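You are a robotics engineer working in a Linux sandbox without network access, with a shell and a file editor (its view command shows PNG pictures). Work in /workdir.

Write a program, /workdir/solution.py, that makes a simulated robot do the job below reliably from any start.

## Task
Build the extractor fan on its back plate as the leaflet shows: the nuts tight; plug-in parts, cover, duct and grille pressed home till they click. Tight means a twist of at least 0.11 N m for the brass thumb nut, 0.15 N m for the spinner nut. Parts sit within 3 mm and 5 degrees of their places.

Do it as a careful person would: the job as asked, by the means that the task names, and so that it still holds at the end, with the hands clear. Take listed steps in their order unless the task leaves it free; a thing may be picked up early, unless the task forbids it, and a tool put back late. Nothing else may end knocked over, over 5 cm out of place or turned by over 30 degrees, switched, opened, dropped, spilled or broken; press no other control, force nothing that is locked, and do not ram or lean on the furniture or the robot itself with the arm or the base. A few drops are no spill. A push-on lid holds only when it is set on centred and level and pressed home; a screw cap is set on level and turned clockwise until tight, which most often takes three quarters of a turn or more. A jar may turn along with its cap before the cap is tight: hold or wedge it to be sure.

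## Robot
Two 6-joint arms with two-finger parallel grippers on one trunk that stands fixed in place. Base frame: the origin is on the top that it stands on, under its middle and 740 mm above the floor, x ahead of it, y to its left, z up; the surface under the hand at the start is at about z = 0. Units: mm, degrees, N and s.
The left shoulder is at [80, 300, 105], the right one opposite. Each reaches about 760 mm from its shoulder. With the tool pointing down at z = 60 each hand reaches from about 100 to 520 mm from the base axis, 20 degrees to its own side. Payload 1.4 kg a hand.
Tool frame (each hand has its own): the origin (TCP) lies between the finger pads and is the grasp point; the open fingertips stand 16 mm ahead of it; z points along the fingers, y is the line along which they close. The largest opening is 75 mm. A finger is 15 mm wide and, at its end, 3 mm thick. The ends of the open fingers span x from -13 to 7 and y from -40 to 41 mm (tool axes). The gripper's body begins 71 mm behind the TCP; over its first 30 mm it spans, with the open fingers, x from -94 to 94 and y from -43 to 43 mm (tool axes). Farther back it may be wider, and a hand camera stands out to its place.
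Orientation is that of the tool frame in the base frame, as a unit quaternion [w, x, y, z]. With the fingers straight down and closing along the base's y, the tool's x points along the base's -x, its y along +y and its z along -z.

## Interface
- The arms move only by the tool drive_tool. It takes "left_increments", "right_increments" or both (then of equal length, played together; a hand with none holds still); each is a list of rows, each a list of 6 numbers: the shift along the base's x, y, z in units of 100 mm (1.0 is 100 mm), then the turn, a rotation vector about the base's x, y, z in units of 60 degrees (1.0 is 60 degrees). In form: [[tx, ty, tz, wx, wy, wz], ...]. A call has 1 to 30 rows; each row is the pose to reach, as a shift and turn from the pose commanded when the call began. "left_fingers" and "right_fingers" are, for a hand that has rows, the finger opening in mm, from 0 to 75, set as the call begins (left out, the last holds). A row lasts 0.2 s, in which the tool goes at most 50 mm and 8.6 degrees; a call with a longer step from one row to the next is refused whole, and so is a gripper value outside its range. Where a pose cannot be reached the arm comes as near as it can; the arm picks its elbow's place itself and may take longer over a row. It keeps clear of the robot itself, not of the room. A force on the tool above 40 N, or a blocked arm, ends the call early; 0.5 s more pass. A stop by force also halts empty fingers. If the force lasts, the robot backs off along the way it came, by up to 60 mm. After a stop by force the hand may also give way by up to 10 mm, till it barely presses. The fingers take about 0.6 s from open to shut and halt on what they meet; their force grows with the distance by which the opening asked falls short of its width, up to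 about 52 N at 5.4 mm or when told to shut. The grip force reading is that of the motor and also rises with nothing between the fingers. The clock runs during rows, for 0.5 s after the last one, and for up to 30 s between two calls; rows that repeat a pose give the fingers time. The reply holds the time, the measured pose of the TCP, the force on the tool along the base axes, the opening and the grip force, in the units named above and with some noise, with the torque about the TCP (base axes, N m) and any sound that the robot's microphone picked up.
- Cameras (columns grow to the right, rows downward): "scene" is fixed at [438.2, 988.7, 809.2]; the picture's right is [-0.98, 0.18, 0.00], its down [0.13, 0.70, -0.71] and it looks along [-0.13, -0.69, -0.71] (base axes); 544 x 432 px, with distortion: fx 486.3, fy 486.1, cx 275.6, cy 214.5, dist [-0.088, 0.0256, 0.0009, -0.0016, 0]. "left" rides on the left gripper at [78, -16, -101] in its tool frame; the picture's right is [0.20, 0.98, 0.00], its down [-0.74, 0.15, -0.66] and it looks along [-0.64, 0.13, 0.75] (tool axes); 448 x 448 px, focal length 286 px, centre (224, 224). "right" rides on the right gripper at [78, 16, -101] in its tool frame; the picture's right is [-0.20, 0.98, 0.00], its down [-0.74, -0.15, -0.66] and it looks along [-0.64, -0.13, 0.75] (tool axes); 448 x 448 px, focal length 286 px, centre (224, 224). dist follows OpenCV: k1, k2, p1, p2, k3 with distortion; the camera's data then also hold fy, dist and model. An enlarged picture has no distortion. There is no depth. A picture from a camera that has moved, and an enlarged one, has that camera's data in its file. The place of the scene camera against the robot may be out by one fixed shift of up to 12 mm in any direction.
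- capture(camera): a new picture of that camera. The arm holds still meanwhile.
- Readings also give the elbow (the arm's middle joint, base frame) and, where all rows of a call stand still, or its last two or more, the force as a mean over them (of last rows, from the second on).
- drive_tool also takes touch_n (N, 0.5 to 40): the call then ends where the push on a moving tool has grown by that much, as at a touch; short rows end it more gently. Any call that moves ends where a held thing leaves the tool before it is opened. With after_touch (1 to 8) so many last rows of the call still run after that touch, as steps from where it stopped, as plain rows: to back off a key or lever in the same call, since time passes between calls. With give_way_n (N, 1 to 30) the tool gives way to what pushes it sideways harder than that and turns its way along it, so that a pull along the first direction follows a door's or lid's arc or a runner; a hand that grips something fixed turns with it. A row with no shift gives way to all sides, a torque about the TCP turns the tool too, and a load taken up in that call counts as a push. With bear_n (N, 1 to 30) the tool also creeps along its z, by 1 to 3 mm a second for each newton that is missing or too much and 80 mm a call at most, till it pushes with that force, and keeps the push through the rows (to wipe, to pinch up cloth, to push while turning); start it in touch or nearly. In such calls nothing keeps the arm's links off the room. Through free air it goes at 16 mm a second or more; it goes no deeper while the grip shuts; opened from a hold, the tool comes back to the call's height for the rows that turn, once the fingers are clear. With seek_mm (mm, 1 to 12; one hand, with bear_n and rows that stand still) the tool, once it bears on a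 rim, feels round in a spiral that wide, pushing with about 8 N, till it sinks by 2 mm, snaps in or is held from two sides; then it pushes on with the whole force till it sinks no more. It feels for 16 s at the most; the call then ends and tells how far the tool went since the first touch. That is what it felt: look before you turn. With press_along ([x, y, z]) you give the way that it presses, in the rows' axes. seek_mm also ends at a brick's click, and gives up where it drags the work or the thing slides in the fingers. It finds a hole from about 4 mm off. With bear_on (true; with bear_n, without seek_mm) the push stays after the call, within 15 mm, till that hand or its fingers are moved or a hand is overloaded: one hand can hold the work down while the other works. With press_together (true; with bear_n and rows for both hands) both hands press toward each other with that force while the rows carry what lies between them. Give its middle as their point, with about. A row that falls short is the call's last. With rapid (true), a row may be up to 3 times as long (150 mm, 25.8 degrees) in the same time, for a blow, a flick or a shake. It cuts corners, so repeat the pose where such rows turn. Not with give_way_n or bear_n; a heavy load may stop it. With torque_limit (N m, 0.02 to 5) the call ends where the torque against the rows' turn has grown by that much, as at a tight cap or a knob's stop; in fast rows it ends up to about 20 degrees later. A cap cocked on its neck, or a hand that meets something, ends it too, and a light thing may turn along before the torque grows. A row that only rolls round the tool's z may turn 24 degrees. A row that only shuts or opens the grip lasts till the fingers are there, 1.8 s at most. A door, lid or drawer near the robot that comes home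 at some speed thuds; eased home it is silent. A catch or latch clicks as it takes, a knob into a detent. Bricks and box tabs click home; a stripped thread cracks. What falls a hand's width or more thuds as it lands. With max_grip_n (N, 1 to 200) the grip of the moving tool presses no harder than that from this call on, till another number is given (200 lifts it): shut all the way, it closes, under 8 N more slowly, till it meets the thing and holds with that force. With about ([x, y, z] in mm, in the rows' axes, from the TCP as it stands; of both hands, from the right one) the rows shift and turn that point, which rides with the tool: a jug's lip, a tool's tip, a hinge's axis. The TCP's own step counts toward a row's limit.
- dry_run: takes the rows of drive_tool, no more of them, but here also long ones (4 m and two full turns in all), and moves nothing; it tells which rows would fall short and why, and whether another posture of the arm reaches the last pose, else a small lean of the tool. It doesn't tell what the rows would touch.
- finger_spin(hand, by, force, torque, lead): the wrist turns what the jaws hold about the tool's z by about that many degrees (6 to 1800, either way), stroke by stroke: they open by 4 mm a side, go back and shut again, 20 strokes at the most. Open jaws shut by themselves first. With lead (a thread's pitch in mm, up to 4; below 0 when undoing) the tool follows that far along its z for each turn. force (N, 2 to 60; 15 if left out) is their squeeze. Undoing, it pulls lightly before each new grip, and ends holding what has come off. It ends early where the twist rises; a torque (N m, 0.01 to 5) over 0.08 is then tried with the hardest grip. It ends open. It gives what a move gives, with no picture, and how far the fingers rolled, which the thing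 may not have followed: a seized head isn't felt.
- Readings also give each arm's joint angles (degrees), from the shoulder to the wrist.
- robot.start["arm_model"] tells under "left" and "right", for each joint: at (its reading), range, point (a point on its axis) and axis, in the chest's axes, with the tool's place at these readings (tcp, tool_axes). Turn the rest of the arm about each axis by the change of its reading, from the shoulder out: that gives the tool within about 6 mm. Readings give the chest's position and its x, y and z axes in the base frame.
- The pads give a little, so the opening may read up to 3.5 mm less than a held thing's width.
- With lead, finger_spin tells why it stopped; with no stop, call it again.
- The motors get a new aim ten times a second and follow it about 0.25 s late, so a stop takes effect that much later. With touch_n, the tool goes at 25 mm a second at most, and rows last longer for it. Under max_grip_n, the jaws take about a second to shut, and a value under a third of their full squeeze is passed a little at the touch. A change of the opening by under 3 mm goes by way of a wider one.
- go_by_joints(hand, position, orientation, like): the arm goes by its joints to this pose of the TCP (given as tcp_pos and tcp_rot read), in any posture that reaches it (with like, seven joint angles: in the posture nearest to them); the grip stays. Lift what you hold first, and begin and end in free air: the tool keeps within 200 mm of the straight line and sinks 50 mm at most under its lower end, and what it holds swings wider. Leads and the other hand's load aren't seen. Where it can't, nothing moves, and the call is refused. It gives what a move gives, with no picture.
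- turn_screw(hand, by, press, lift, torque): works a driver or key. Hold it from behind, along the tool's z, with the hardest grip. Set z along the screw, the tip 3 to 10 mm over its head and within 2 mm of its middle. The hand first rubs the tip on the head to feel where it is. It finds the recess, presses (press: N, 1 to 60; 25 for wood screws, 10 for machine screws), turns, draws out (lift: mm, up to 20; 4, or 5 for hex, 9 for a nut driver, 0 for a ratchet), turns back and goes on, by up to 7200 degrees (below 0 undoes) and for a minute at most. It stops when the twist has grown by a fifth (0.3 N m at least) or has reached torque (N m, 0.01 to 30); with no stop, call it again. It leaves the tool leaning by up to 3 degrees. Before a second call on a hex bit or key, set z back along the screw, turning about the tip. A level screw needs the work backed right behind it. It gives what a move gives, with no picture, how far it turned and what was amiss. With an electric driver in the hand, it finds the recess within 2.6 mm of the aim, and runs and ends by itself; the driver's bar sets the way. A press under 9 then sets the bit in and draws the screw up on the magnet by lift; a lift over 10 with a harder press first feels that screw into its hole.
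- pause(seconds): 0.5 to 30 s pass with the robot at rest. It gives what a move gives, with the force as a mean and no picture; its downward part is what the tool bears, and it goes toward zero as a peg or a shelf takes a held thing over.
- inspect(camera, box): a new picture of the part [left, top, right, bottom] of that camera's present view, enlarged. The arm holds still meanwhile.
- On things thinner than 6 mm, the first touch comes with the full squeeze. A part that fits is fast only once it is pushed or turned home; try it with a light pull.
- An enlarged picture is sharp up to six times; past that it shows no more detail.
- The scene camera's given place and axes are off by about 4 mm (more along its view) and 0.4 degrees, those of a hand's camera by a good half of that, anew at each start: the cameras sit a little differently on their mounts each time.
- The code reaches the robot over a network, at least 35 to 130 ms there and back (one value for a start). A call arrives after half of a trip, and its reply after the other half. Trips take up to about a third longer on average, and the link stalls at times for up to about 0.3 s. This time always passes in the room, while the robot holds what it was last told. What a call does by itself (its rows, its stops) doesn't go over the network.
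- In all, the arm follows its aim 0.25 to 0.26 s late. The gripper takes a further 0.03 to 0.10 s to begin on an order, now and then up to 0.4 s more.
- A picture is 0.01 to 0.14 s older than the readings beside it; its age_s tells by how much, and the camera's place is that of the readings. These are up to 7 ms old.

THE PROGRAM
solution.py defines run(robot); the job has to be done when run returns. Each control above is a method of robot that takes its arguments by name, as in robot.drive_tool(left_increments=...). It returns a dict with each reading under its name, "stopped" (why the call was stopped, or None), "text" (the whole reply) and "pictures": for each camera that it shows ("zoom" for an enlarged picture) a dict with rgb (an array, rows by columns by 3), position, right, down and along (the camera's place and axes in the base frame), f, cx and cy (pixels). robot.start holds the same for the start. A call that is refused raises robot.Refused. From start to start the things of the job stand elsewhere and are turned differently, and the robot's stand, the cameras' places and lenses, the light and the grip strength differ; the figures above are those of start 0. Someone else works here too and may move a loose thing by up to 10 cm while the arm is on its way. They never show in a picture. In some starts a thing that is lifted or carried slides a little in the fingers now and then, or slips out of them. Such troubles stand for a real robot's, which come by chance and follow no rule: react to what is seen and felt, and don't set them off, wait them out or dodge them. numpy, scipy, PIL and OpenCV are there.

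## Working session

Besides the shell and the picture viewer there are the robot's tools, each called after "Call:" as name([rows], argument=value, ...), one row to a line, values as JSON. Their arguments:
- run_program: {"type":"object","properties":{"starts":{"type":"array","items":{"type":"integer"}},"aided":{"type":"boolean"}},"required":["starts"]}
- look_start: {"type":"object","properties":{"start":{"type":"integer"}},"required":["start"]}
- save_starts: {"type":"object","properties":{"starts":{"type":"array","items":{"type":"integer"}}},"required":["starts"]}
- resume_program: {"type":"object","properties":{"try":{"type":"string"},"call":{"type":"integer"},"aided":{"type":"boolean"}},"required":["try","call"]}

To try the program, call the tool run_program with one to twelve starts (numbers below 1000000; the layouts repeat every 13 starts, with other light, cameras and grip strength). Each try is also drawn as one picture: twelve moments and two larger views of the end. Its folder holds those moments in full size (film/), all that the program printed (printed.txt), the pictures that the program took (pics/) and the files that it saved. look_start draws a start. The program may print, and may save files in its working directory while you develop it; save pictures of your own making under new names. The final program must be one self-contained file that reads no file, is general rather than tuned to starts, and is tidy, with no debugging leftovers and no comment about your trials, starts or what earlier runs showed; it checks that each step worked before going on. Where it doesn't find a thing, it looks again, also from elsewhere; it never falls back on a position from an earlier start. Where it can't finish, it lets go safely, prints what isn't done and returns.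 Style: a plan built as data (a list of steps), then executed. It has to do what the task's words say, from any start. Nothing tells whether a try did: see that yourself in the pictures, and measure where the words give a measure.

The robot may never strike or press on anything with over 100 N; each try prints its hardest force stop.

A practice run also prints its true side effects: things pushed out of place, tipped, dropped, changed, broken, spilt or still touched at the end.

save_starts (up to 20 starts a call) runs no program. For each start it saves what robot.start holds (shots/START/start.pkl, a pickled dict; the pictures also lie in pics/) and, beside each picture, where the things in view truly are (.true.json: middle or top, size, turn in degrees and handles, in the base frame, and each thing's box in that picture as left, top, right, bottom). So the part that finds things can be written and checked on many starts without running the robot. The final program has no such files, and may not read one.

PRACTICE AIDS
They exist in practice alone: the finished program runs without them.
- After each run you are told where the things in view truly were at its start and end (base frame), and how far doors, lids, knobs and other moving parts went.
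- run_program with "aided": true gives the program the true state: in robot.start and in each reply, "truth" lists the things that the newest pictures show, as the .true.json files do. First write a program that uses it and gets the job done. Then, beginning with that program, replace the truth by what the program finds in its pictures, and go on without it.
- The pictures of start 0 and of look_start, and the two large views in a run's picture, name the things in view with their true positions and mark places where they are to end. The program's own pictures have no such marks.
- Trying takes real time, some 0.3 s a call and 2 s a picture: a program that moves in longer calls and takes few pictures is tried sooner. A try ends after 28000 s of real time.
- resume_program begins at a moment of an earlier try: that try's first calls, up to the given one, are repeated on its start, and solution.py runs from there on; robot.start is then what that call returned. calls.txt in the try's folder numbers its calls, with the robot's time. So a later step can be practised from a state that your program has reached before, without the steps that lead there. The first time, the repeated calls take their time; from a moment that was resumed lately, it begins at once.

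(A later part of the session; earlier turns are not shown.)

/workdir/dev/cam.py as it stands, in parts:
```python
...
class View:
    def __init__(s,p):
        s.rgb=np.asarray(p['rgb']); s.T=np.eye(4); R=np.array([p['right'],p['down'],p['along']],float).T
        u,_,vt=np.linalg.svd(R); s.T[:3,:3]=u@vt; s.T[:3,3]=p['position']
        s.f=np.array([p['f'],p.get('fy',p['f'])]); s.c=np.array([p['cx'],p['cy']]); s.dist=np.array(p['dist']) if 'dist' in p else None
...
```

View /tmp/a.png

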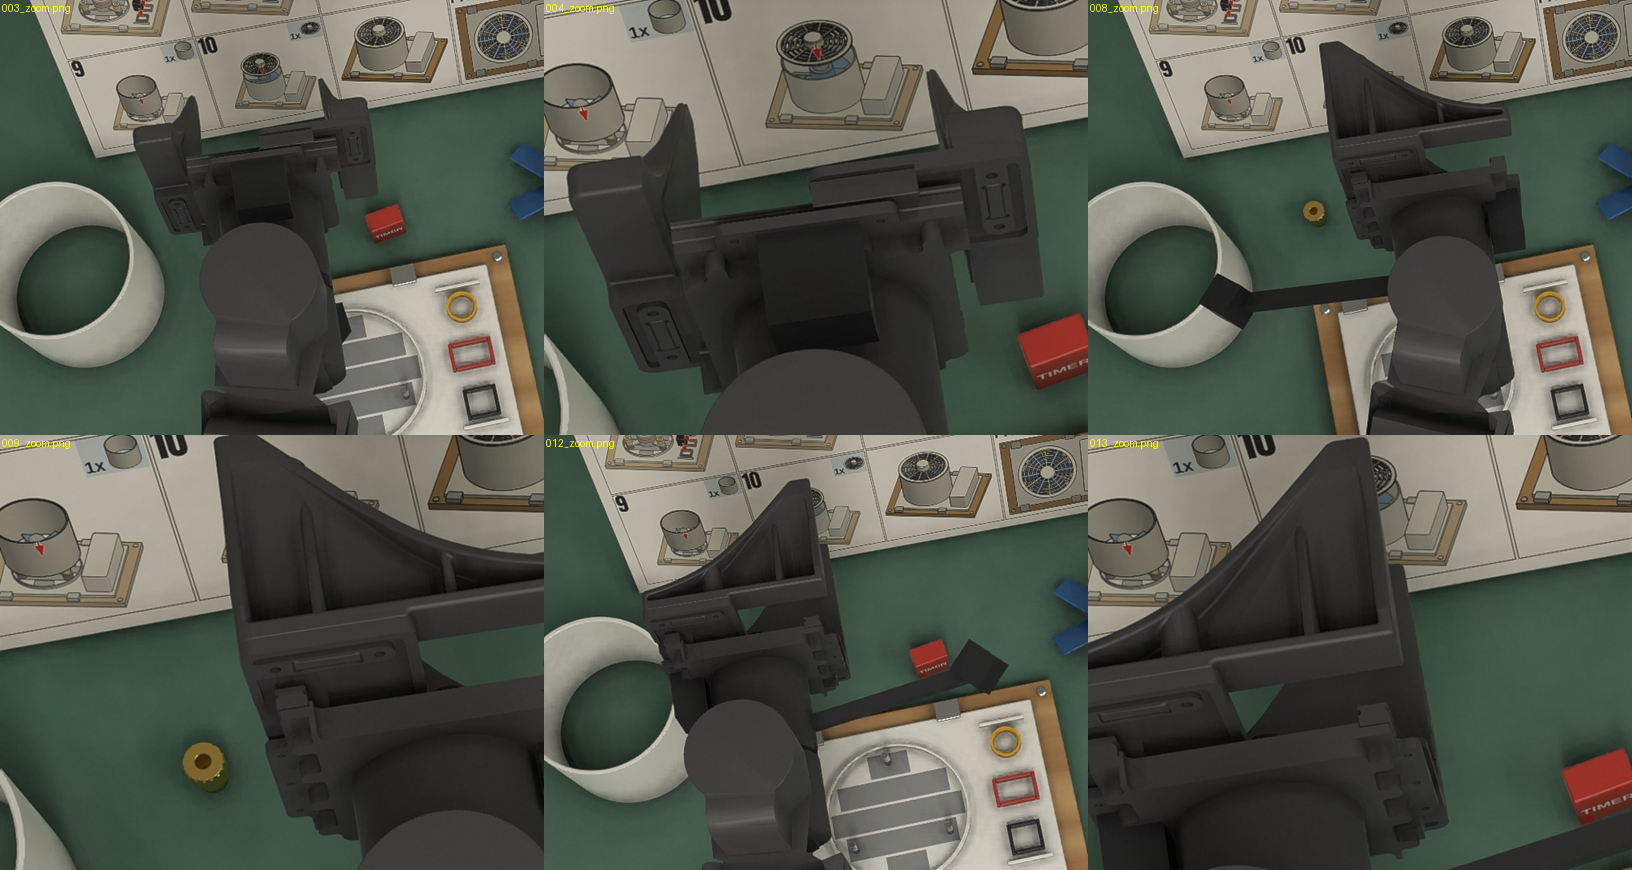

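View /tmp/b.png

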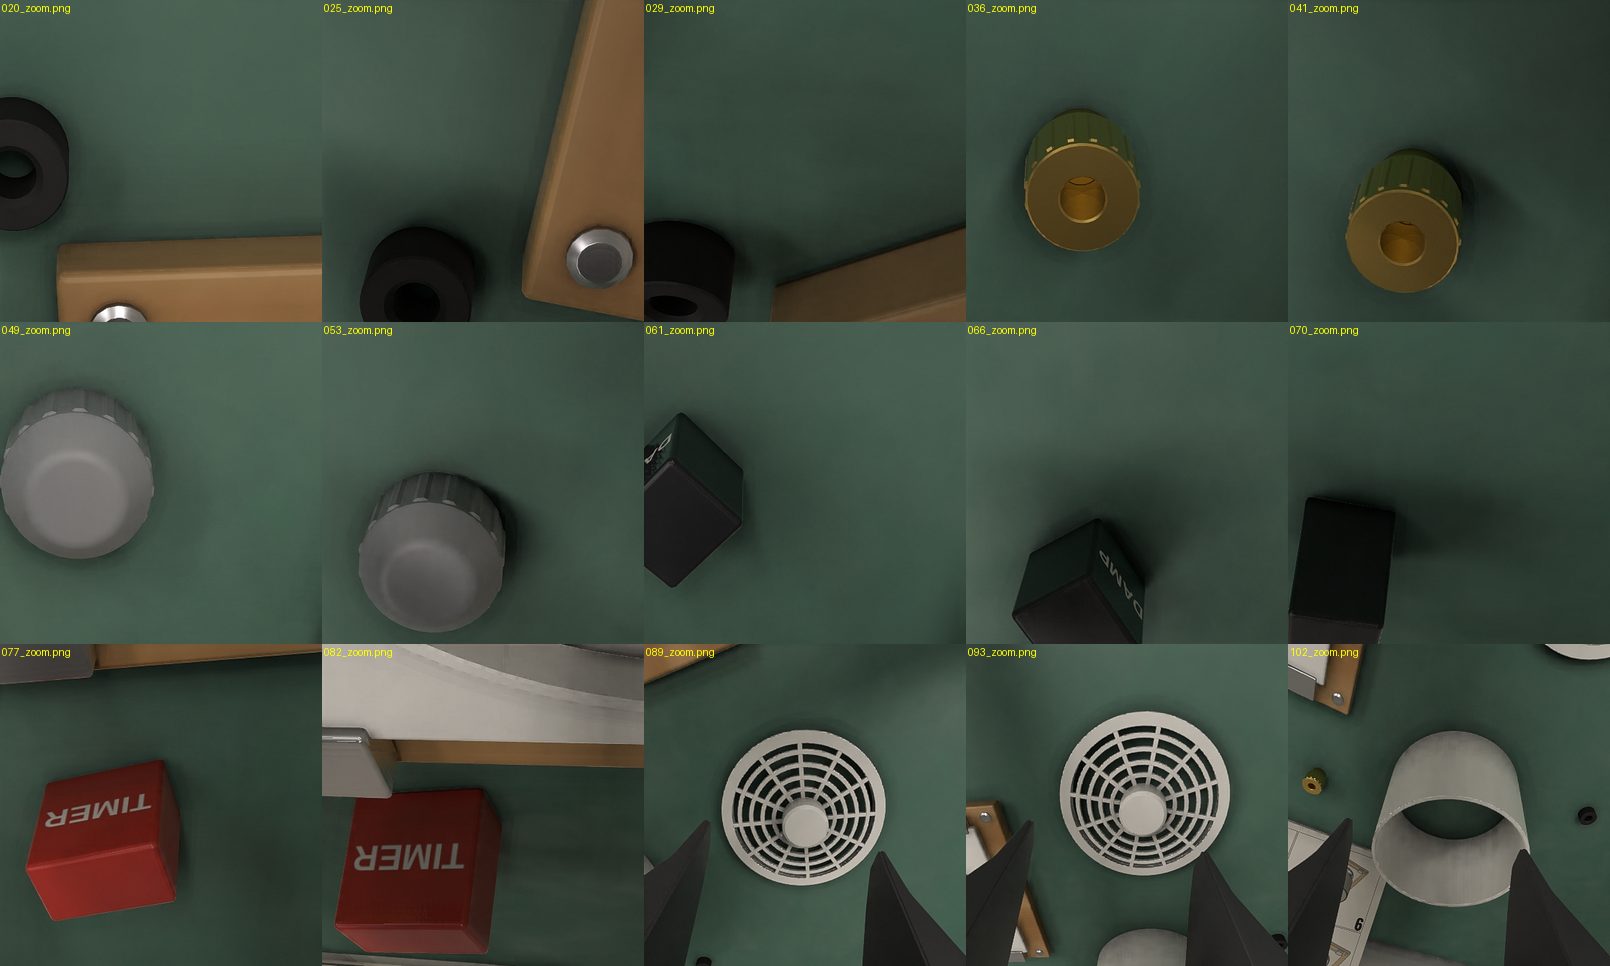

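View /tmp/c.png

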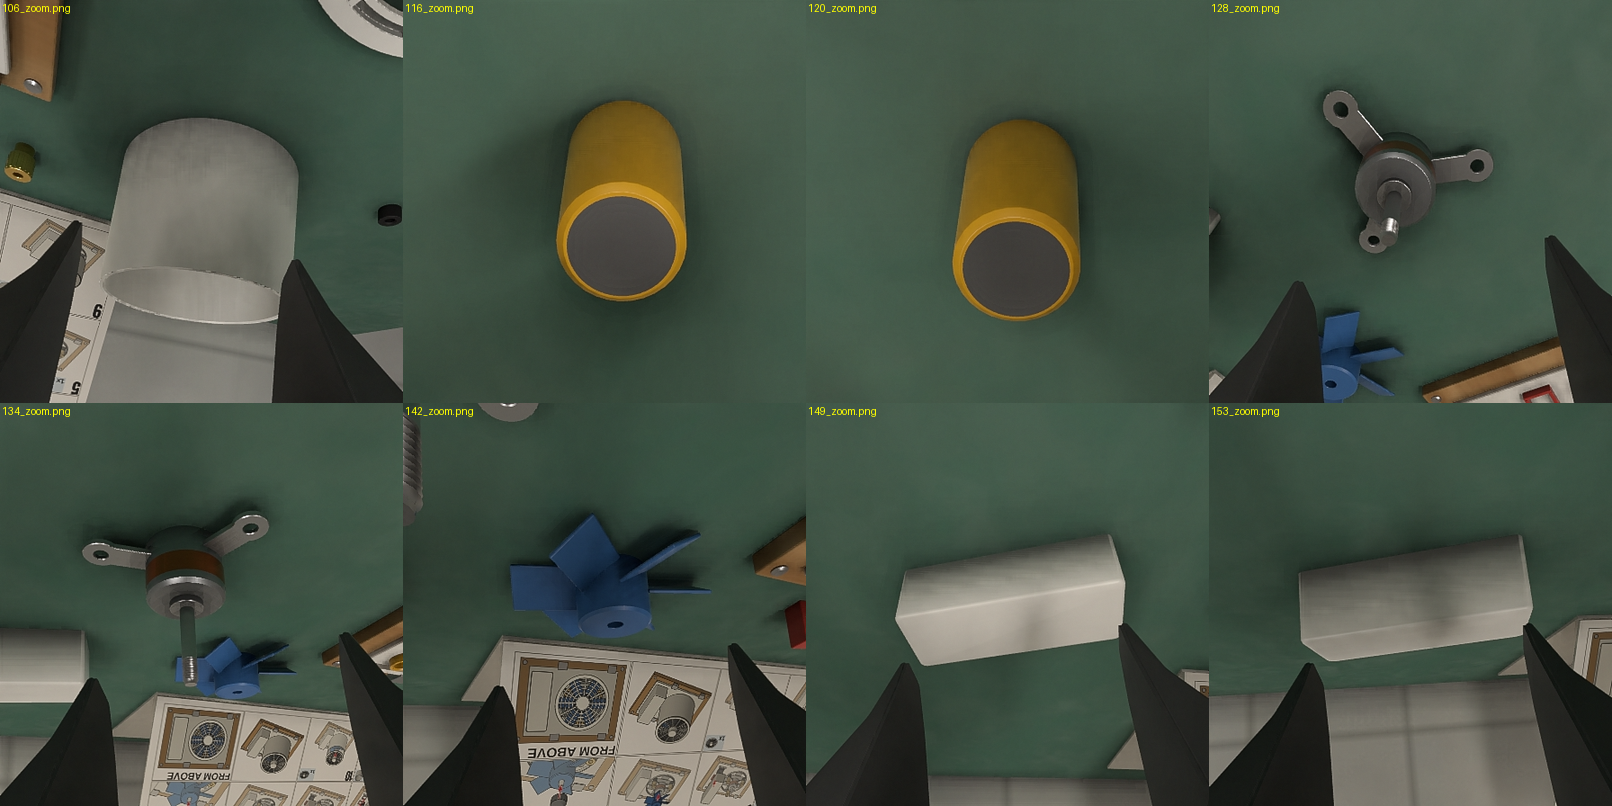

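```bash
mkdir -p /workdir/src; cd /workdir/src; cat > a_geometry.py <<'E'
"""Builds the extractor fan on its back plate, in the order of the leaflet.

Everything is found with the hand cameras, by fitting solid models to the edges in their pictures.
The back plate serves as the gauge that shows where the hands truly are.
Lengths are in mm, joint angles in degrees; a pose is a 4 x 4 matrix.
"""
from dataclasses import dataclass

import cv2
import numpy as np
from scipy.optimize import least_squares
from scipy.spatial import ConvexHull
from scipy.spatial.transform import Rotation

# ---------------------------------------------------------------------------------------------- geometry

X, Y, Z = np.eye(3)
DOWN = np.diag([-1.0, 1.0, -1.0])


def norm(v):
    return np.linalg.norm(v, axis=-1)


def unit(v):
    return v / np.maximum(norm(v), 1e-12)[..., None]


def turn(degrees):
    """The rotation matrix of a rotation vector given in degrees."""
    return cv2.Rodrigues(np.radians(np.asarray(degrees, float)))[0]


def turn_of(R):
    """The rotation vector, in degrees, of a rotation matrix or a pose."""
    return np.degrees(Rotation.from_matrix(R[..., :3, :3]).as_rotvec())


def pose(p=(0, 0, 0), R=None):
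    T = np.eye(4)
    T[:3, 3] = p
    if R is not None:
        T[:3, :3] = R
    return T


def standing(x, y, yaw=0.0, z=0.0):
    return pose((x, y, z), turn(Z * yaw))


def inverse(T):
    return pose(-T[:3, 3] @ T[:3, :3], T[:3, :3].T)


def carry(T, points):
    return np.asarray(points, float) @ T[:3, :3].T + T[:3, 3]


def twist(step):
    """The pose of a shift and a rotation vector."""
    return pose(step[:3], turn(step[3:]))


def twist_of(T):
    return np.r_[T[:3, 3], turn_of(T)]


def shifted(T, by):
    return pose(T[:3, 3] + by, T[:3, :3])


def gap(A, B):
    """The shift and the turn, in base axes, that lead from pose A to pose B."""
    return np.r_[B[:3, 3] - A[:3, 3], turn_of(B[:3, :3] @ A[:3, :3].T)]


def between(A, B, share):
    step = gap(A, B) * share
    return pose(A[:3, 3] + step[:3], turn(step[3:]) @ A[:3, :3])


def yaw_of(T):
    return np.degrees(np.arctan2(T[1, 0] - T[0, 1], T[0, 0] + T[1, 1]))


def tilt_of(T):
    return np.degrees(np.arccos(np.clip(T[2, 2], -1, 1)))


def wrap(angle, period=360.0):
    return (angle + period / 2) % period - period / 2


def heading(degrees):
    a = np.radians(degrees)
    return np.stack([np.cos(a), np.sin(a), np.zeros_like(a)], -1)
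E
cat > b_solids.py <<'E'


# ---------------------------------------------------------------------------------------------- solids

def tone(rgb):
    """Colours on a log scale, where light, exposure and colour cast drop out of differences."""
    return np.log(np.asarray(rgb, np.float32) + 8.0)


class Solid:
    """A piece of a model: `edges` holds points on its edges, their directions and the two faces' normals."""

    def __init__(self, colour, side, bevel, edges, corners, traced):
        self.tones = np.array([tone(colour), tone(np.multiply(colour, 0.72) if side is None else side)])
        self.bevel, self.edges, self.corners, self.traced = bevel, edges, corners, traced

    def outline(self, eye):
        return self.edges


class Hull(Solid):
    """The convex hull of some points."""

    def __init__(self, points, colour, side=None, bevel=0.0, step=2.5, traced=True):
        points = np.asarray(points, float)
        hull = ConvexHull(points)
        _, first = np.unique(hull.equations.round(6) + 0.0, axis=0, return_index=True)
        self.planes = hull.equations[first]
        found = {}
        for i, triangle in enumerate(hull.simplices):
            for k, j in enumerate(hull.neighbors[i]):
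                normals = hull.equations[[i, j], :3]
                if normals[0] @ normals[1] < 0.999:
                    found[tuple(sorted(np.delete(triangle, k)))] = normals
        rows = []
        for (i, j), normals in sorted(found.items()):
            a, b = points[i], points[j]
            n = int((norm(b - a) - 2 * bevel) / step + 0.37)
            rows += [[a + (b - a) * (k + 1) / (n + 1), unit(b - a), *normals] for k in range(n)]
        super().__init__(colour, side, bevel, np.array(rows).reshape(-1, 4, 3), points, traced)

    def hit(self, eye, rays):
        """How far along each ray the solid begins, and the upward part of its normal there."""
        slope = rays @ self.planes[:, :3].T
        t = -(self.planes[:, :3] @ eye + self.planes[:, 3]) / np.where(abs(slope) < 1e-9, 1e-9, slope)
        entries = np.where(slope <= -1e-9, t, -np.inf)
        face = entries.argmax(1)
        near, far = entries.max(1), np.where(slope > -1e-9, t, np.inf).min(1)
        return np.where((near < far) & (near > 0), near, np.inf), self.planes[face, :3]

    def distance(self, points):
        return (points @ self.planes[:, :3].T + self.planes[:, 3]).max(-1)


class Round(Solid):
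    """An upright cylinder or cone, with a bore if given."""

    def __init__(self, radius, z0, z1, colour, side=None, at=(0, 0), top_radius=None, bore=0.0, bevel=0.0,
                 step=1.5, traced=True):
        self.at, self.z0, self.z1, self.bore, self.step = np.array([*at, 0.0]), z0, z1, bore, step
        self.radius = radius
        self.flare = 0.0 if top_radius is None else (top_radius - radius) / (z1 - z0)
        out = heading(np.linspace(0, 360, int(np.clip(6.3 * radius / step, 16, 90)), endpoint=False))
        wall = unit(out - self.flare * Z)
        rims = [(self.radius_at(z0), z0, -Z, wall), (self.radius_at(z1), z1, Z, wall)]
        if bore:
            rims += [(bore, z0, -Z, -out), (bore, z1, Z, -out)]
        edges = np.concatenate([np.stack([self.at + r * out + z * Z, np.cross(Z, out), 0 * out + face, other], 1)
                                for r, z, face, other in rims])
        super().__init__(colour, side, bevel, edges, edges[::2, 0], traced)

    def radius_at(self, z):
        return self.radius + self.flare * (z - self.z0)

    def outline(self, eye):
        """The rims, and the two lines along which the wall turns away from the eye."""
        to_eye = eye - self.at
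        share = self.radius_at(eye[2]) / max(norm(to_eye[:2]), 1e-6)
        count = int((self.z1 - self.z0 - 2 * self.bevel) / self.step)
        if abs(share) >= 1 or count < 1:
            return self.edges
        z = np.linspace(self.z0, self.z1, count + 2)[1:-1, None]
        rows = [self.edges]
        for sign in (-1, 1):
            out = heading(np.degrees(np.arctan2(to_eye[1], to_eye[0]) + sign * np.arccos(share)))
            wall, along = unit(out - self.flare * Z), unit(Z + self.flare * out)
            lean = 0.02 * np.cross(wall, along)
            rows.append(np.stack(np.broadcast_arrays(self.at + self.radius_at(z) * out + z * Z, along,
                                                     wall + lean, wall - lean), 1))
        return np.concatenate(rows)

    def hit(self, eye, rays):
        o = eye - self.at
        dz = np.where(abs(rays[:, 2]) < 1e-9, 1e-9, rays[:, 2])
        ends = np.sort(np.array([self.z0 - o[2], self.z1 - o[2]])[:, None] / dz, 0)

        def inside(radius, flare):
            a = rays[:, 0] ** 2 + rays[:, 1] ** 2 - (flare * dz) ** 2
            a = np.where(abs(a) < 1e-12, 1e-12, a)
            b = rays[:, :2] @ o[:2] - radius * flare * dz
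            square = b * b - a * (o[:2] @ o[:2] - radius ** 2)
            root = np.sqrt(np.maximum(square, 0)) / abs(a)
            low, high = -b / a - root, -b / a + root
            widening = flare * dz > 0
            return (np.where(a > 0, np.where(square > 0, low, np.inf), np.where(widening, high, -np.inf)),
                    np.where(a > 0, high, np.where(widening, np.inf, low)))

        low, high = inside(self.radius_at(o[2]), self.flare)
        near, far = np.maximum(low, ends[0]), np.minimum(high, ends[1])
        normal = np.where((ends[0] >= low)[:, None], -np.sign(dz)[:, None] * Z, unit(X - self.flare * Z))
        if self.bore:
            low, high = inside(self.bore, 0.0)
            hollow = (low < near) & (near < high)
            near, normal = np.where(hollow, high, near), np.where(hollow[:, None], X, normal)
        return np.where((near < far) & (near > 0), near, np.inf), normal

    def distance(self, points):
        r, z = norm(points[..., :2] - self.at[:2]), points[..., 2]
        outside = np.maximum((r - self.radius_at(z)) / np.hypot(1, self.flare), self.bore - r if self.bore else -r - 99)
        return np.maximum(outside, np.maximum(self.z0 - z, z - self.z1))


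def block(xs, ys, zs, colour, place=np.eye(4), **options):
    return Hull(carry(place, [(x, y, z) for x in xs for y in ys for z in zs]), colour, **options)


class Model:
    def __init__(self, solids):
        self.solids = solids
        self.corners = np.concatenate([s.corners for s in solids])
        self.low, self.high = self.corners.min(0), self.corners.max(0)
        self.middle = (self.low + self.high) / 2
        self.reach = norm(self.corners - self.middle).max()

    def distance(self, points):
        return np.min([s.distance(points) for s in self.solids], 0)


@dataclass(eq=False)
class Body:
    """A model at a pose. An unsure one only hides things: the edges next to it are not used."""
    model: Model
    T: np.ndarray
    unsure: bool = False

    def moved(self, by):
        return Body(self.model, by @ self.T, self.unsure)

    @property
    def middle(self):
        return carry(self.T, self.model.middle)


def cast(bodies, eye, rays):
    """For each ray the distance, the tone and the number of the first solid that it meets (-1: the table)."""
    depth = np.where(rays[:, 2] < -1e-6, -eye[2] / np.minimum(rays[:, 2], -1e-6), 1e5) + 0.5
    tones = np.tile(tone(TABLE), (len(rays), 1))
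    which = np.full(len(rays), -1)
    first = 0
    for body in bodies:
        to_middle = body.middle - eye
        near = np.flatnonzero(to_middle @ to_middle - (rays @ to_middle) ** 2 < (body.model.reach + 1) ** 2)
        if len(near):
            R = body.T[:3, :3]
            own_eye, own_rays = (eye - body.T[:3, 3]) @ R, rays[near] @ R
            for k, solid in enumerate(body.model.solids):
                t, normal = solid.hit(own_eye, own_rays)
                met = t < depth[near]
                at = near[met]
                depth[at], which[at] = t[met], first + k
                tones[at] = np.nan if body.unsure else solid.tones[(abs(normal[met, 2]) < 0.5).astype(int)]
        first += len(body.model.solids)
    return depth, tones, which
E
cat > d_vision.py <<'E'


# ---------------------------------------------------------------------------------------------- vision

class View:
    """A picture without distortion, and the pose of its camera as the robot reads it."""

    def __init__(self, picture):
        self.rgb = np.ascontiguousarray(picture["rgb"])
        self.size = np.array(self.rgb.shape[1::-1])
        self.f, self.centre = picture["f"], np.array([picture["cx"], picture["cy"]]) - 0.5
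        axes = np.array([picture["right"], picture["down"], picture["along"]], float).T
        self.read = pose(picture["position"], Rotation.from_matrix(axes).as_matrix())
        self.smooth = cv2.GaussianBlur(self.rgb.astype(np.float32), (0, 0), 0.7)

    def project(self, points):
        """Pixels of points in the camera's frame."""
        return points[..., :2] / np.maximum(points[..., 2:], 1.0) * self.f + self.centre

    def rays(self, pixels):
        flat = (np.asarray(pixels, float) - self.centre) / self.f
        return unit(np.concatenate([flat, np.ones_like(flat[..., :1])], -1))

    def holds(self, pixels, margin=0):
        return ((pixels >= margin) & (pixels <= self.size - 1 - margin)).all(-1)

    def sample(self, pixels, image=None):
        at = pixels.astype(np.float32).reshape(len(pixels), -1, 2)
        image = self.smooth if image is None else image
        values = cv2.remap(image, at[..., 0], at[..., 1], cv2.INTER_LINEAR, borderMode=cv2.BORDER_REPLICATE)
        return values.reshape(pixels.shape[:-1] + image.shape[2:])


def vivid(difference):
    """Weighs a difference of tones so that hue counts for more than brightness, which shadows change."""
    return difference - 0.6 * difference.mean(-1, keepdims=True)


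@dataclass
class Edges:
    """Edge points that a view should show: their places, directions across them, and contrasts."""
    view: View
    points: np.ndarray
    across: np.ndarray
    contrast: np.ndarray
    weight: np.ndarray
    source: np.ndarray

    def pixels(self, camera):
        to_camera = inverse(camera)
        at = self.view.project(carry(to_camera, self.points))
        return at, unit(self.view.project(carry(to_camera, self.points + 0.1 * self.across)) - at)


def edge_points(body, eye):
    """Points on the outline and the creases of a body seen from eye, and the ways across them."""
    own_eye = carry(inverse(body.T), eye)
    parts = [(k, s.outline(own_eye)) for k, s in enumerate(body.model.solids) if s.traced]
    owner = np.concatenate([np.full(len(e), k) for k, e in parts])
    point, along, one, other = np.concatenate([e for _, e in parts]).transpose(1, 0, 2)
    bevel = np.array([s.bevel for s in body.model.solids])[owner, None]
    sight = unit(point - own_eye)
    faces = ((one * sight).sum(1) < 0).astype(int) + ((other * sight).sum(1) < 0)
    across = unit(np.cross(along, sight))
    across *= np.where((across * (one + other)).sum(1) < 0, -1, 1)[:, None]
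    core = point - bevel * (one + other) / (1 + (one * other).sum(1))[:, None]
    point = core + bevel * np.where((faces == 2)[:, None], unit(one + other), across)
    faces[abs((along * sight).sum(1)) > 0.97] = 0
    return carry(body.T, point), across @ body.T[:3, :3].T, faces, owner, bevel[:, 0]


def expected_edges(view, camera, targets, others):
    """The edges of the target bodies that are in plain sight from the camera's pose."""
    eye, rows, first = camera[:3, 3], [], 0
    for body in targets:
        point, across, faces, owner, bevel = edge_points(body, eye)
        rows.append((point, across, faces, owner + first, bevel))
        first += len(body.model.solids)
    point, across, faces, owner, bevel = map(np.concatenate, zip(*rows))
    local = carry(inverse(camera), point)
    source = np.flatnonzero((faces > 0) & (local[:, 2] > 20) & view.holds(view.project(local), 4))
    point, across, faces, owner, bevel = (a[source] for a in (point, across, faces, owner, bevel))
    distance = norm(point - eye)
    aside = np.maximum(1.5 * distance / view.f, 0.3) + 0.45 * bevel
    rays = unit(np.concatenate([point + s * aside[:, None] * across for s in (-1, 1)]) - eye)
    depth, tones, which = (a.reshape(2, len(point), *a.shape[1:]) for a in cast(targets + others, eye, rays))
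    contrast = np.nan_to_num(vivid(tones[1] - tones[0]))
    slack = 4 * aside + 1
    plain = ((which[0] == owner) & (depth > distance - slack).all(0) & (norm(contrast) > 0.12)
             & ((faces == 1) | (which[1] == owner)))
    weight = np.minimum(norm(contrast) / 0.4, 1) * np.where(faces == 2, 1 / (1.5 + 2 * bevel), 1)
    return Edges(view, point[plain], across[plain], unit(contrast[plain]), weight[plain], source[plain])


def edge_strength(change, contrast):
    """How much a change of tone looks like the contrast that is expected."""
    along = (change * contrast).sum(-1)
    return np.maximum(along, 0) * (along / np.maximum(norm(change), 1e-6)) ** 2


def trace(edges, camera, span):
    """Looks across each edge point, span pixels each way. Gives the pixels found and their clearness."""
    at, normal = edges.pixels(camera)
    steps = np.arange(-int(span) - 3, int(span) + 4)
    line = at[:, None] + steps[:, None] * normal[:, None]
    sideways = normal[:, None, ::-1] * (1.2, -1.2)
    colours = sum(edges.view.sample(line + k * sideways) for k in (-1, 0, 1)) / 3
    tones = tone(colours)
    strength = edge_strength(vivid(tones[:, 2:] - tones[:, :-2]), edges.contrast[:, None])
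    peak = (strength[:, 1:-1] >= strength[:, :-2]) & (strength[:, 1:-1] >= strength[:, 2:])
    merit = peak * np.sqrt(strength[:, 1:-1]) * np.exp(-0.7 * (steps[2:-2] / span) ** 2)
    best, row = merit[:, 1:-1].argmax(1) + 2, np.arange(len(at))
    slope = colours[:, 2:] - colours[:, :-2]
    rise = np.maximum((slope * unit(slope[row, best])[:, None]).sum(-1), 0) ** 2
    around = np.arange(-2, 3)
    rise = rise[row[:, None], best[:, None] + around]
    offset = steps[1:-1][best] + rise @ around / np.maximum(rise.sum(1), 1e-6)
    clear = np.clip((strength[row, best] - 0.02) / 0.06, 0, 1) * (merit[row, best - 1] > 0)
    return at + offset[:, None] * normal, normal, clear


def best_shift(edges, camera, span):
    """The shift of the picture, up to span pixels, at which the edges match best, and how well."""
    at, normal = edges.pixels(camera)
    pick = np.linspace(0, len(at) - 1, min(len(at), 160)).astype(int)
    step = max(1.0, span / 16)
    grid = np.arange(-span, span + 0.1, step)
    shifts = np.stack(np.meshgrid(grid, grid), -1).reshape(-1, 2)
    tones = tone(cv2.GaussianBlur(edges.view.smooth, (0, 0), 0.5 * step))
    spots, reach = at[pick, None] + shifts, (step + 0.5) * normal[pick, None]
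    change = vivid(edges.view.sample(spots + reach, tones) - edges.view.sample(spots - reach, tones))
    strength = np.minimum(edge_strength(change, edges.contrast[pick, None]), 0.2) / 0.2
    merit = edges.weight[pick] @ strength / edges.weight[pick].sum() * (1 - 0.1 * (norm(shifts) / span) ** 2)
    return shifts[merit.argmax()], merit.max()


@dataclass
class Fit:
    move: np.ndarray
    match: float
    count: int
    spread: np.ndarray


def fit(views, camera, targets, others, frame, prior, spans):
    """Finds the move of the target bodies that lays their edges on those in the views.

    The move is sought as a twist of `frame` whose parts have the standard deviations `prior`; spans are the
    widths of the search (mm), round by round.
    """
    state, prior = np.zeros(6), np.asarray(prior, float)
    result = Fit(np.eye(4), 0.0, 0, prior)
    for span in spans:
        move = frame @ twist(state) @ inverse(frame)
        found = []
        for view in views:
            edges = expected_edges(view, camera, [b.moved(move) for b in targets], others)
            if len(edges.points):
                scale = view.f / np.median(norm(edges.points - camera[:3, 3]))
                reach = np.clip(span * scale, 2.5, 40)
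                own = carry(inverse(move @ frame), edges.points)
                found.append((view, own, *trace(edges, camera, reach), edges.weight, reach, max(0.5, 0.12 * scale)))
        count = sum(len(f[1]) for f in found)
        if count < 12:
            return result
        weight, clear = (np.concatenate([f[k] for f in found]) for k in (5, 4))
        reach, noise = (np.concatenate([np.full(len(f[1]), f[k]) for f in found]) for k in (6, 7))

        def misses(s):
            T = inverse(camera) @ frame @ twist(s)
            return np.concatenate([((view.project(carry(T, own)) - seen) * normal).sum(1)
                                   for view, own, seen, normal, *_ in found])

        for shrink in (1.0, 0.6, 0.35, 0.25):
            miss = misses(state)
            J = np.stack([(misses(state + 0.01 * d) - miss) / 0.01 for d in np.eye(6)], 1)
            width = np.maximum(reach * shrink, 1.5 * noise)
            trust = weight * clear / (1 + (miss / width) ** 2) ** 2 / (4 * noise ** 2)
            H = J.T @ (J * trust[:, None]) + np.diag(prior ** -2)
            state = state - np.linalg.solve(H, J.T @ (trust * miss) + state / prior ** 2)
        match = weight @ (clear * (abs(misses(state)) < 2.5 * noise)) / weight.sum()
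        result = Fit(frame @ twist(state) @ inverse(frame), match, count, np.sqrt(np.diag(np.linalg.inv(H))))
    return result
E
cat > c_models.py <<'E'


# ---------------------------------------------------------------------------------------------- models

TABLE, WHITE, WOOD, VENT = (58, 82, 68), (170, 168, 158), (135, 95, 55), (98, 98, 96)
RED, YELLOW, BLACK, BLUE = (135, 38, 35), (160, 118, 28), (30, 30, 30), (40, 70, 115)
BRASS, OLIVE, STEEL, COPPER, GREY = (150, 115, 45), (66, 64, 24), (92, 92, 90), (75, 42, 18), (115, 115, 112)
E
cat > ../dev/plate_par.py <<'E'
D=dict(bx0=-92,bx1=142,by=88,hb=10,px0=-73,px1=123,py=73,hp=14,bb=1.0,pb=1.0,v0=53.4,v1=44.7,v2=16.3,vp=21,vw=9.5,vh=.2,
 ro=58,ri=56,rh=5,sr=44,sd=3,sh=26,sx=96,cy=41,ty=0,dy=-40,cro=12.5,cri=9.6,ch=6,tx=14.5,tw=8.5,th=6,dx=10.5,dw=9.5,dh=6,wall=3,sb=.5,ry=58.5,rx=18,rw=1.5,rz=4,
 k0=-58.5,k1=54.5,kw=10,ky0=69,ky1=85.5,kh=17)
def plate(S,d):
    from types import SimpleNamespace as N
    d=N(**d); block=S.block; Round=S.Round; hp=d.hp
    s=[block((d.bx0,d.bx1),(-d.by,d.by),(0,d.hb),S.WOOD,bevel=d.bb,step=5),block((d.px0,d.px1),(-d.py,d.py),(d.hb,hp),S.WHITE,bevel=d.pb,step=5)]
    for k in range(-2,3):
        w=(d.v0,d.v1,d.v2)[abs(k)]; s.append(block((-w,w),(k*d.vp-d.vw,k*d.vp+d.vw),(hp-1,hp+d.vh),S.VENT,side=S.VENT,step=5))
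    s.append(Round(d.ro,hp,hp+d.rh,S.WHITE,bore=d.ri,bevel=.4))
    for a in(90,210,330): s.append(Round(d.sd,hp,hp+d.sh,S.STEEL,at=d.sr*S.heading(a)[:2],bevel=.8))
    s.append(Round(d.cro,hp,hp+d.ch,S.YELLOW,at=(d.sx,d.cy),bore=d.cri,bevel=.3,step=2.5))
    for y,a,b,h,c in((d.ty,d.tx,d.tw,d.th,S.RED),(d.dy,d.dx,d.dw,d.dh,S.BLACK)):
        for g in(-1,1):
            s.append(block((d.sx+g*a,d.sx+g*(a+d.wall)),(y-b-d.wall,y+b+d.wall),(hp,hp+h),c,bevel=d.sb))
            s.append(block((d.sx-a,d.sx+a),(y+g*b,y+g*(b+d.wall)),(hp,hp+h),c,bevel=d.sb))
    for g in(-1,1):
        s.append(block((d.sx-d.rx,d.sx+d.rx),(g*(d.ry-d.rw),g*(d.ry+d.rw)),(hp,hp+d.rz),S.WHITE,bevel=.5))
        for k in(d.k0,d.k1): s.append(block((k-d.kw,k+d.kw),(g*d.ky0,g*d.ky1),(d.hb,d.kh),S.STEEL,bevel=.8))
    return S.Model(s)
E
cat > ../dev/lib.py <<'E'
import glob,types,sys,numpy as np,cv2
from PIL import Image
def source(): return ''.join(open(f).read() for f in sorted(glob.glob('/workdir/src/*.py')))
def load():
    open('/tmp/S_mod.py','w').write(source()); sys.path.insert(0,'/tmp'); sys.dont_write_bytecode=True
    import S_mod; return S_mod
np.set_printoptions(precision=2,suppress=True,linewidth=200)
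def overlay(S,view,cam,targets,others,scale=1,col=(0,255,255),im=None):
    if im is None: im=cv2.resize(view.rgb,None,fx=scale,fy=scale,interpolation=cv2.INTER_CUBIC)
    e=S.expected_edges(view,cam,targets,others)
    if len(e.points):
        for p in e.pixels(cam)[0]:
            x,y=np.round((p+.5)*scale-.5).astype(int); im[y,x]=col
            if scale>=2: im[y-1:y+1,x-1:x+1]=col
    return im
def sheet(ims,out,cols=3):
    h=max(i.shape[0] for i in ims);w=max(i.shape[1] for i in ims);rows=-(-len(ims)//cols)
    W=np.zeros((h*rows,w*cols,3),np.uint8)
    for k,i in enumerate(ims): W[k//cols*h:k//cols*h+i.shape[0],k%cols*w:k%cols*w+i.shape[1]]=i
    Image.fromarray(W).save(out)
E
cd ../dev; cat > t1.py <<'E'
from lib import *; S=load()
import pickle,time
from plate_par import *
log=pickle.load(open('../runs/006_start6/log.pkl','rb'))
M=plate(S,D); P=S.standing(386.2,216.3,-90.2); out=[];ims=[]
for r,pics in log:
    t=time.time()
    vs=[S.View(p) for p in pics]; cam=vs[0].read; B=[S.Body(M,P)]
    best=[]
    for roll in(-4,-2,0,2,4):
        c=cam@S.twist([0,0,0,0,0,roll]); sh,m=S.best_shift(S.expected_edges(vs[0],c,B,[]),c,32)
        best.append((m,roll,sh,c@S.twist([0,0,0,*np.degrees([sh[1]/vs[0].f,-sh[0]/vs[0].f,0])])))
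    m,roll,sh,c=max(best,key=lambda b:b[0]); t1=time.time()
    f=S.fit(vs[:1],c,B,[],c,[10,10,10,3,3,3],[8,5,3,2,1]); c=S.inverse(f.move)@c
    f2=S.fit(vs[1:],c,B,[],c,[10,10,10,3,3,3],[1.5,1]); c2=S.inverse(f2.move)@c
    print('%.2f'%m,roll,sh,'%.2f %.2f'%(f.match,f2.match),f2.count,S.gap(cam,c2),S.gap(c,c2),'%.2f %.2f'%(t1-t,time.time()-t1))
    out.append(c2); ims.append(overlay(S,vs[0],c2,B,[]))
pickle.dump(out,open('/tmp/cams.pkl','wb')); sheet(ims,'/tmp/a.png')
E
python3 t1.py
```

```text
0.78 2 [-2.  4.] 0.85 0.73 1883 [ 9.18  6.65  2.39 -0.12  3.24 -1.63] [-1.08 -0.72 -0.88  0.12 -0.31  0.05] 0.43 0.25
0.69 2 [-8.  0.] 0.80 0.65 1430 [ 9.74  9.06  2.84 -0.18  3.39 -1.35] [-0.47 -0.55 -0.75  0.1  -0.19  0.06] 0.21 0.27
0.66 2 [-6.  6.] 0.79 0.63 1429 [ 7.82  1.1  -1.02 -0.34  4.61 -1.46] [ 0.62 -0.23 -0.78  0.11  0.17  0.05] 0.25 0.21
0.69 2 [-6. 10.] 0.80 0.66 1863 [16.62  6.53 -1.01  0.79  3.51 -1.29] [-0.21  0.17 -0.5  -0.04 -0.09  0.07] 0.20 0.26
0.55 -2 [-2. 14.] 0.73 0.53 1551 [18.55  4.49 -6.43  1.1   4.53 -1.19] [ 1.   -0.1  -0.14  0.01  0.3  -0.06] 0.21 0.20
0.63 4 [-2.  6.] 0.76 0.68 1249 [ 7.8  -3.49 -5.98 -0.3   5.03 -1.59] [ 1.13 -0.59 -0.87  0.22  0.35  0.07] 0.26 0.18
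0.67 4 [-8. 20.] 0.80 0.62 2085 [ 8.7  11.18 -6.57  1.96  4.31 -1.71] [-0.   -0.76 -0.75 -0.05 -0.06  0.3 ] 0.22 0.27
0.46 4 [-10.  28.] 0.59 0.45 2019 [11.61 15.87 -9.72  3.34  4.43 -2.17] [ 0.65 -0.45 -0.82  0.02 -0.1   0.06] 0.38 0.37
0.39 4 [-12.  24.] 0.60 0.49 2297 [10.89 16.53 -6.74  3.32  3.91 -1.96] [ 0.54 -0.32  0.21  0.11  0.15  0.07] 0.36 0.24
```

```bash
cd /workdir/dev; cat > dimfit.py <<'E'
from lib import *
def dimfit(S,build,D,free,groups,spans,prior=None,verbose=True):
    """groups: list of dict(views,cam,T,others); refines cams and D[free]"""
    D=dict(D); D0=dict(D)
    for span in spans:
        M=build(S,D); Ms=[build(S,{**D,k:D[k]+1e-3}) for k in free]
        n=len(free)+6*len(groups); Js=[];rs=[];ws=[];wd=[];no=[]
        for gi,g in enumerate(groups):
            cam=g['cam']; B=S.Body(M,g['T']); eye=cam[:3,3]
            P0=S.edge_points(B,eye)[0]; Pk=[S.edge_points(S.Body(m,g['T']),eye)[0] for m in Ms]
            for v in g['views']:
                e=S.expected_edges(v,cam,[B],g.get('others',[]))
                if not len(e.points): continue
                scale=v.f/np.median(S.norm(e.points-eye)); reach=np.clip(span*scale,2.5,40)
                seen,nr,clear=S.trace(e,cam,reach)
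                res=lambda P,c=cam:((v.project(S.carry(S.inverse(c),P))-seen)*nr).sum(1)
                r=res(e.points); J=np.zeros((len(r),n))
                for k,P in enumerate(Pk):
                    if len(P)==len(P0):
                        j=(res(P[e.source])-r)/1e-3; J[:,k]=np.where(abs(j)<50*scale,j,0)
                    elif verbose: print('skip',free[k])
                for k in range(6): J[:,len(free)+6*gi+k]=(res(e.points,cam@S.twist(np.eye(6)[k]*1e-3))-r)/1e-3
                Js.append(J);rs.append(r);ws.append(e.weight*clear);wd.append(np.full(len(r),reach));no.append(np.full(len(r),max(.5,.12*scale)))
        J,r,w,wd,no=map(np.concatenate,(Js,rs,ws,wd,no)); x=np.zeros(n)
        pri=np.r_[np.full(len(free),1/2.**2),np.concatenate([1/np.array(g.get('prior',[10,10,10,3,3,3]))**2 for g in groups])]
        for sh in(1,.7,.5,.35,.25):
            m=r+J@x; t=w/(1+(m/np.maximum(wd*sh,1.5*no))**2)**2/(4*no**2)
            H=J.T@(J*t[:,None])+np.diag(pri); x-=np.linalg.solve(H,J.T@(t*m)+pri*x)
        for k,name in enumerate(free): D[name]+=x[k]
        for gi,g in enumerate(groups): g['cam']=g['cam']@S.twist(x[len(free)+6*gi:][:6])
        m=r+J@x; match=(w*(abs(m)<2.5*no)).sum()/w.sum()
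    sd=np.sqrt(np.diag(np.linalg.inv(H)))
    print('match %.2f'%match,' '.join('%s=%.2f(%.2f)'%(k,D[k],sd[i]) for i,k in enumerate(free)))
    return D
E
cat > t2.py <<'E'
from dimfit import *; S=load()
import pickle
from plate_par import *
log=pickle.load(open('../runs/006_start6/log.pkl','rb')); cams=pickle.load(open('/tmp/cams.pkl','rb'))
P=S.standing(386.2,216.3,-90.2)
G=[dict(views=[S.View(p) for p in pics[1:]],cam=c,T=P) for (r,pics),c in zip(log,cams)]
free=[k for k in D if k not in('py','vh','sb','rw','ty')]
D['vh']=.2
D=dimfit(S,plate,D,free,G,[2.5,2,2,1.5,1.5,1,1,.7,.7],verbose=False)
pickle.dump((D,[g['cam'] for g in G]),open('/tmp/D.pkl','wb'))
B=[S.Body(plate(S,D),P)]
sheet([overlay(S,G[i]['views'][j],G[i]['cam'],B,[],1.7) for i,j in((8,0),(8,1),(1,0),(6,1))],'/tmp/a.png',2)
for (r,pics),g in zip(log,G): print(S.gap(S.View(pics[0]).read,g['cam']))
E
time python3 t2.py
```

```text
match 0.95 bx0=-92.16(0.11) bx1=142.11(0.13) by=88.08(0.09) hb=9.02(1.09) px0=-73.11(0.05) px1=123.11(0.06) hp=14.74(1.09) bb=1.95(0.23) pb=2.07(0.14) v0=53.11(0.05) v1=44.50(0.04) v2=16.16(0.03) vp=21.03(0.02) vw=9.42(0.01) ro=58.52(0.07) ri=55.31(0.04) rh=5.98(0.03) sr=43.97(0.04) sd=2.92(0.02) sh=24.09(0.07) sx=96.07(0.07) cy=39.97(0.05) dy=-40.05(0.04) cro=12.31(0.03) cri=9.57(0.04) ch=6.52(0.06) tx=14.53(0.03) tw=8.54(0.03) th=6.78(0.04) dx=10.52(0.03) dw=9.56(0.04) dh=6.82(0.04) wall=2.74(0.03) ry=58.07(0.06) rx=18.46(0.07) rz=4.89(0.04) k0=-58.09(0.07) k1=54.98(0.05) kw=10.02(0.03) ky0=68.97(0.07) ky1=85.13(0.07) kh=16.69(1.09)
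[13.09  6.17  3.9  -0.06  4.24 -1.62]
[13.22  8.12  4.38  0.02  4.54 -1.34]
[ 7.8   2.77 -0.51 -0.76  4.59 -1.51]
[18.92  5.89 -0.01  0.89  4.21 -1.33]
[18.52  4.32 -6.49  1.08  4.52 -1.17]
[ 6.77 -1.24 -5.06 -0.94  4.67 -1.63]
[ 9.67 11.87 -4.82  1.72  4.68 -1.78]
[11.21 15.58 -9.71  3.02  4.26 -1.99]
[11.71 15.97 -5.12  3.27  4.23 -1.78]
real	0m34.488s
user	0m35.040s
sys	0m1.267s
```

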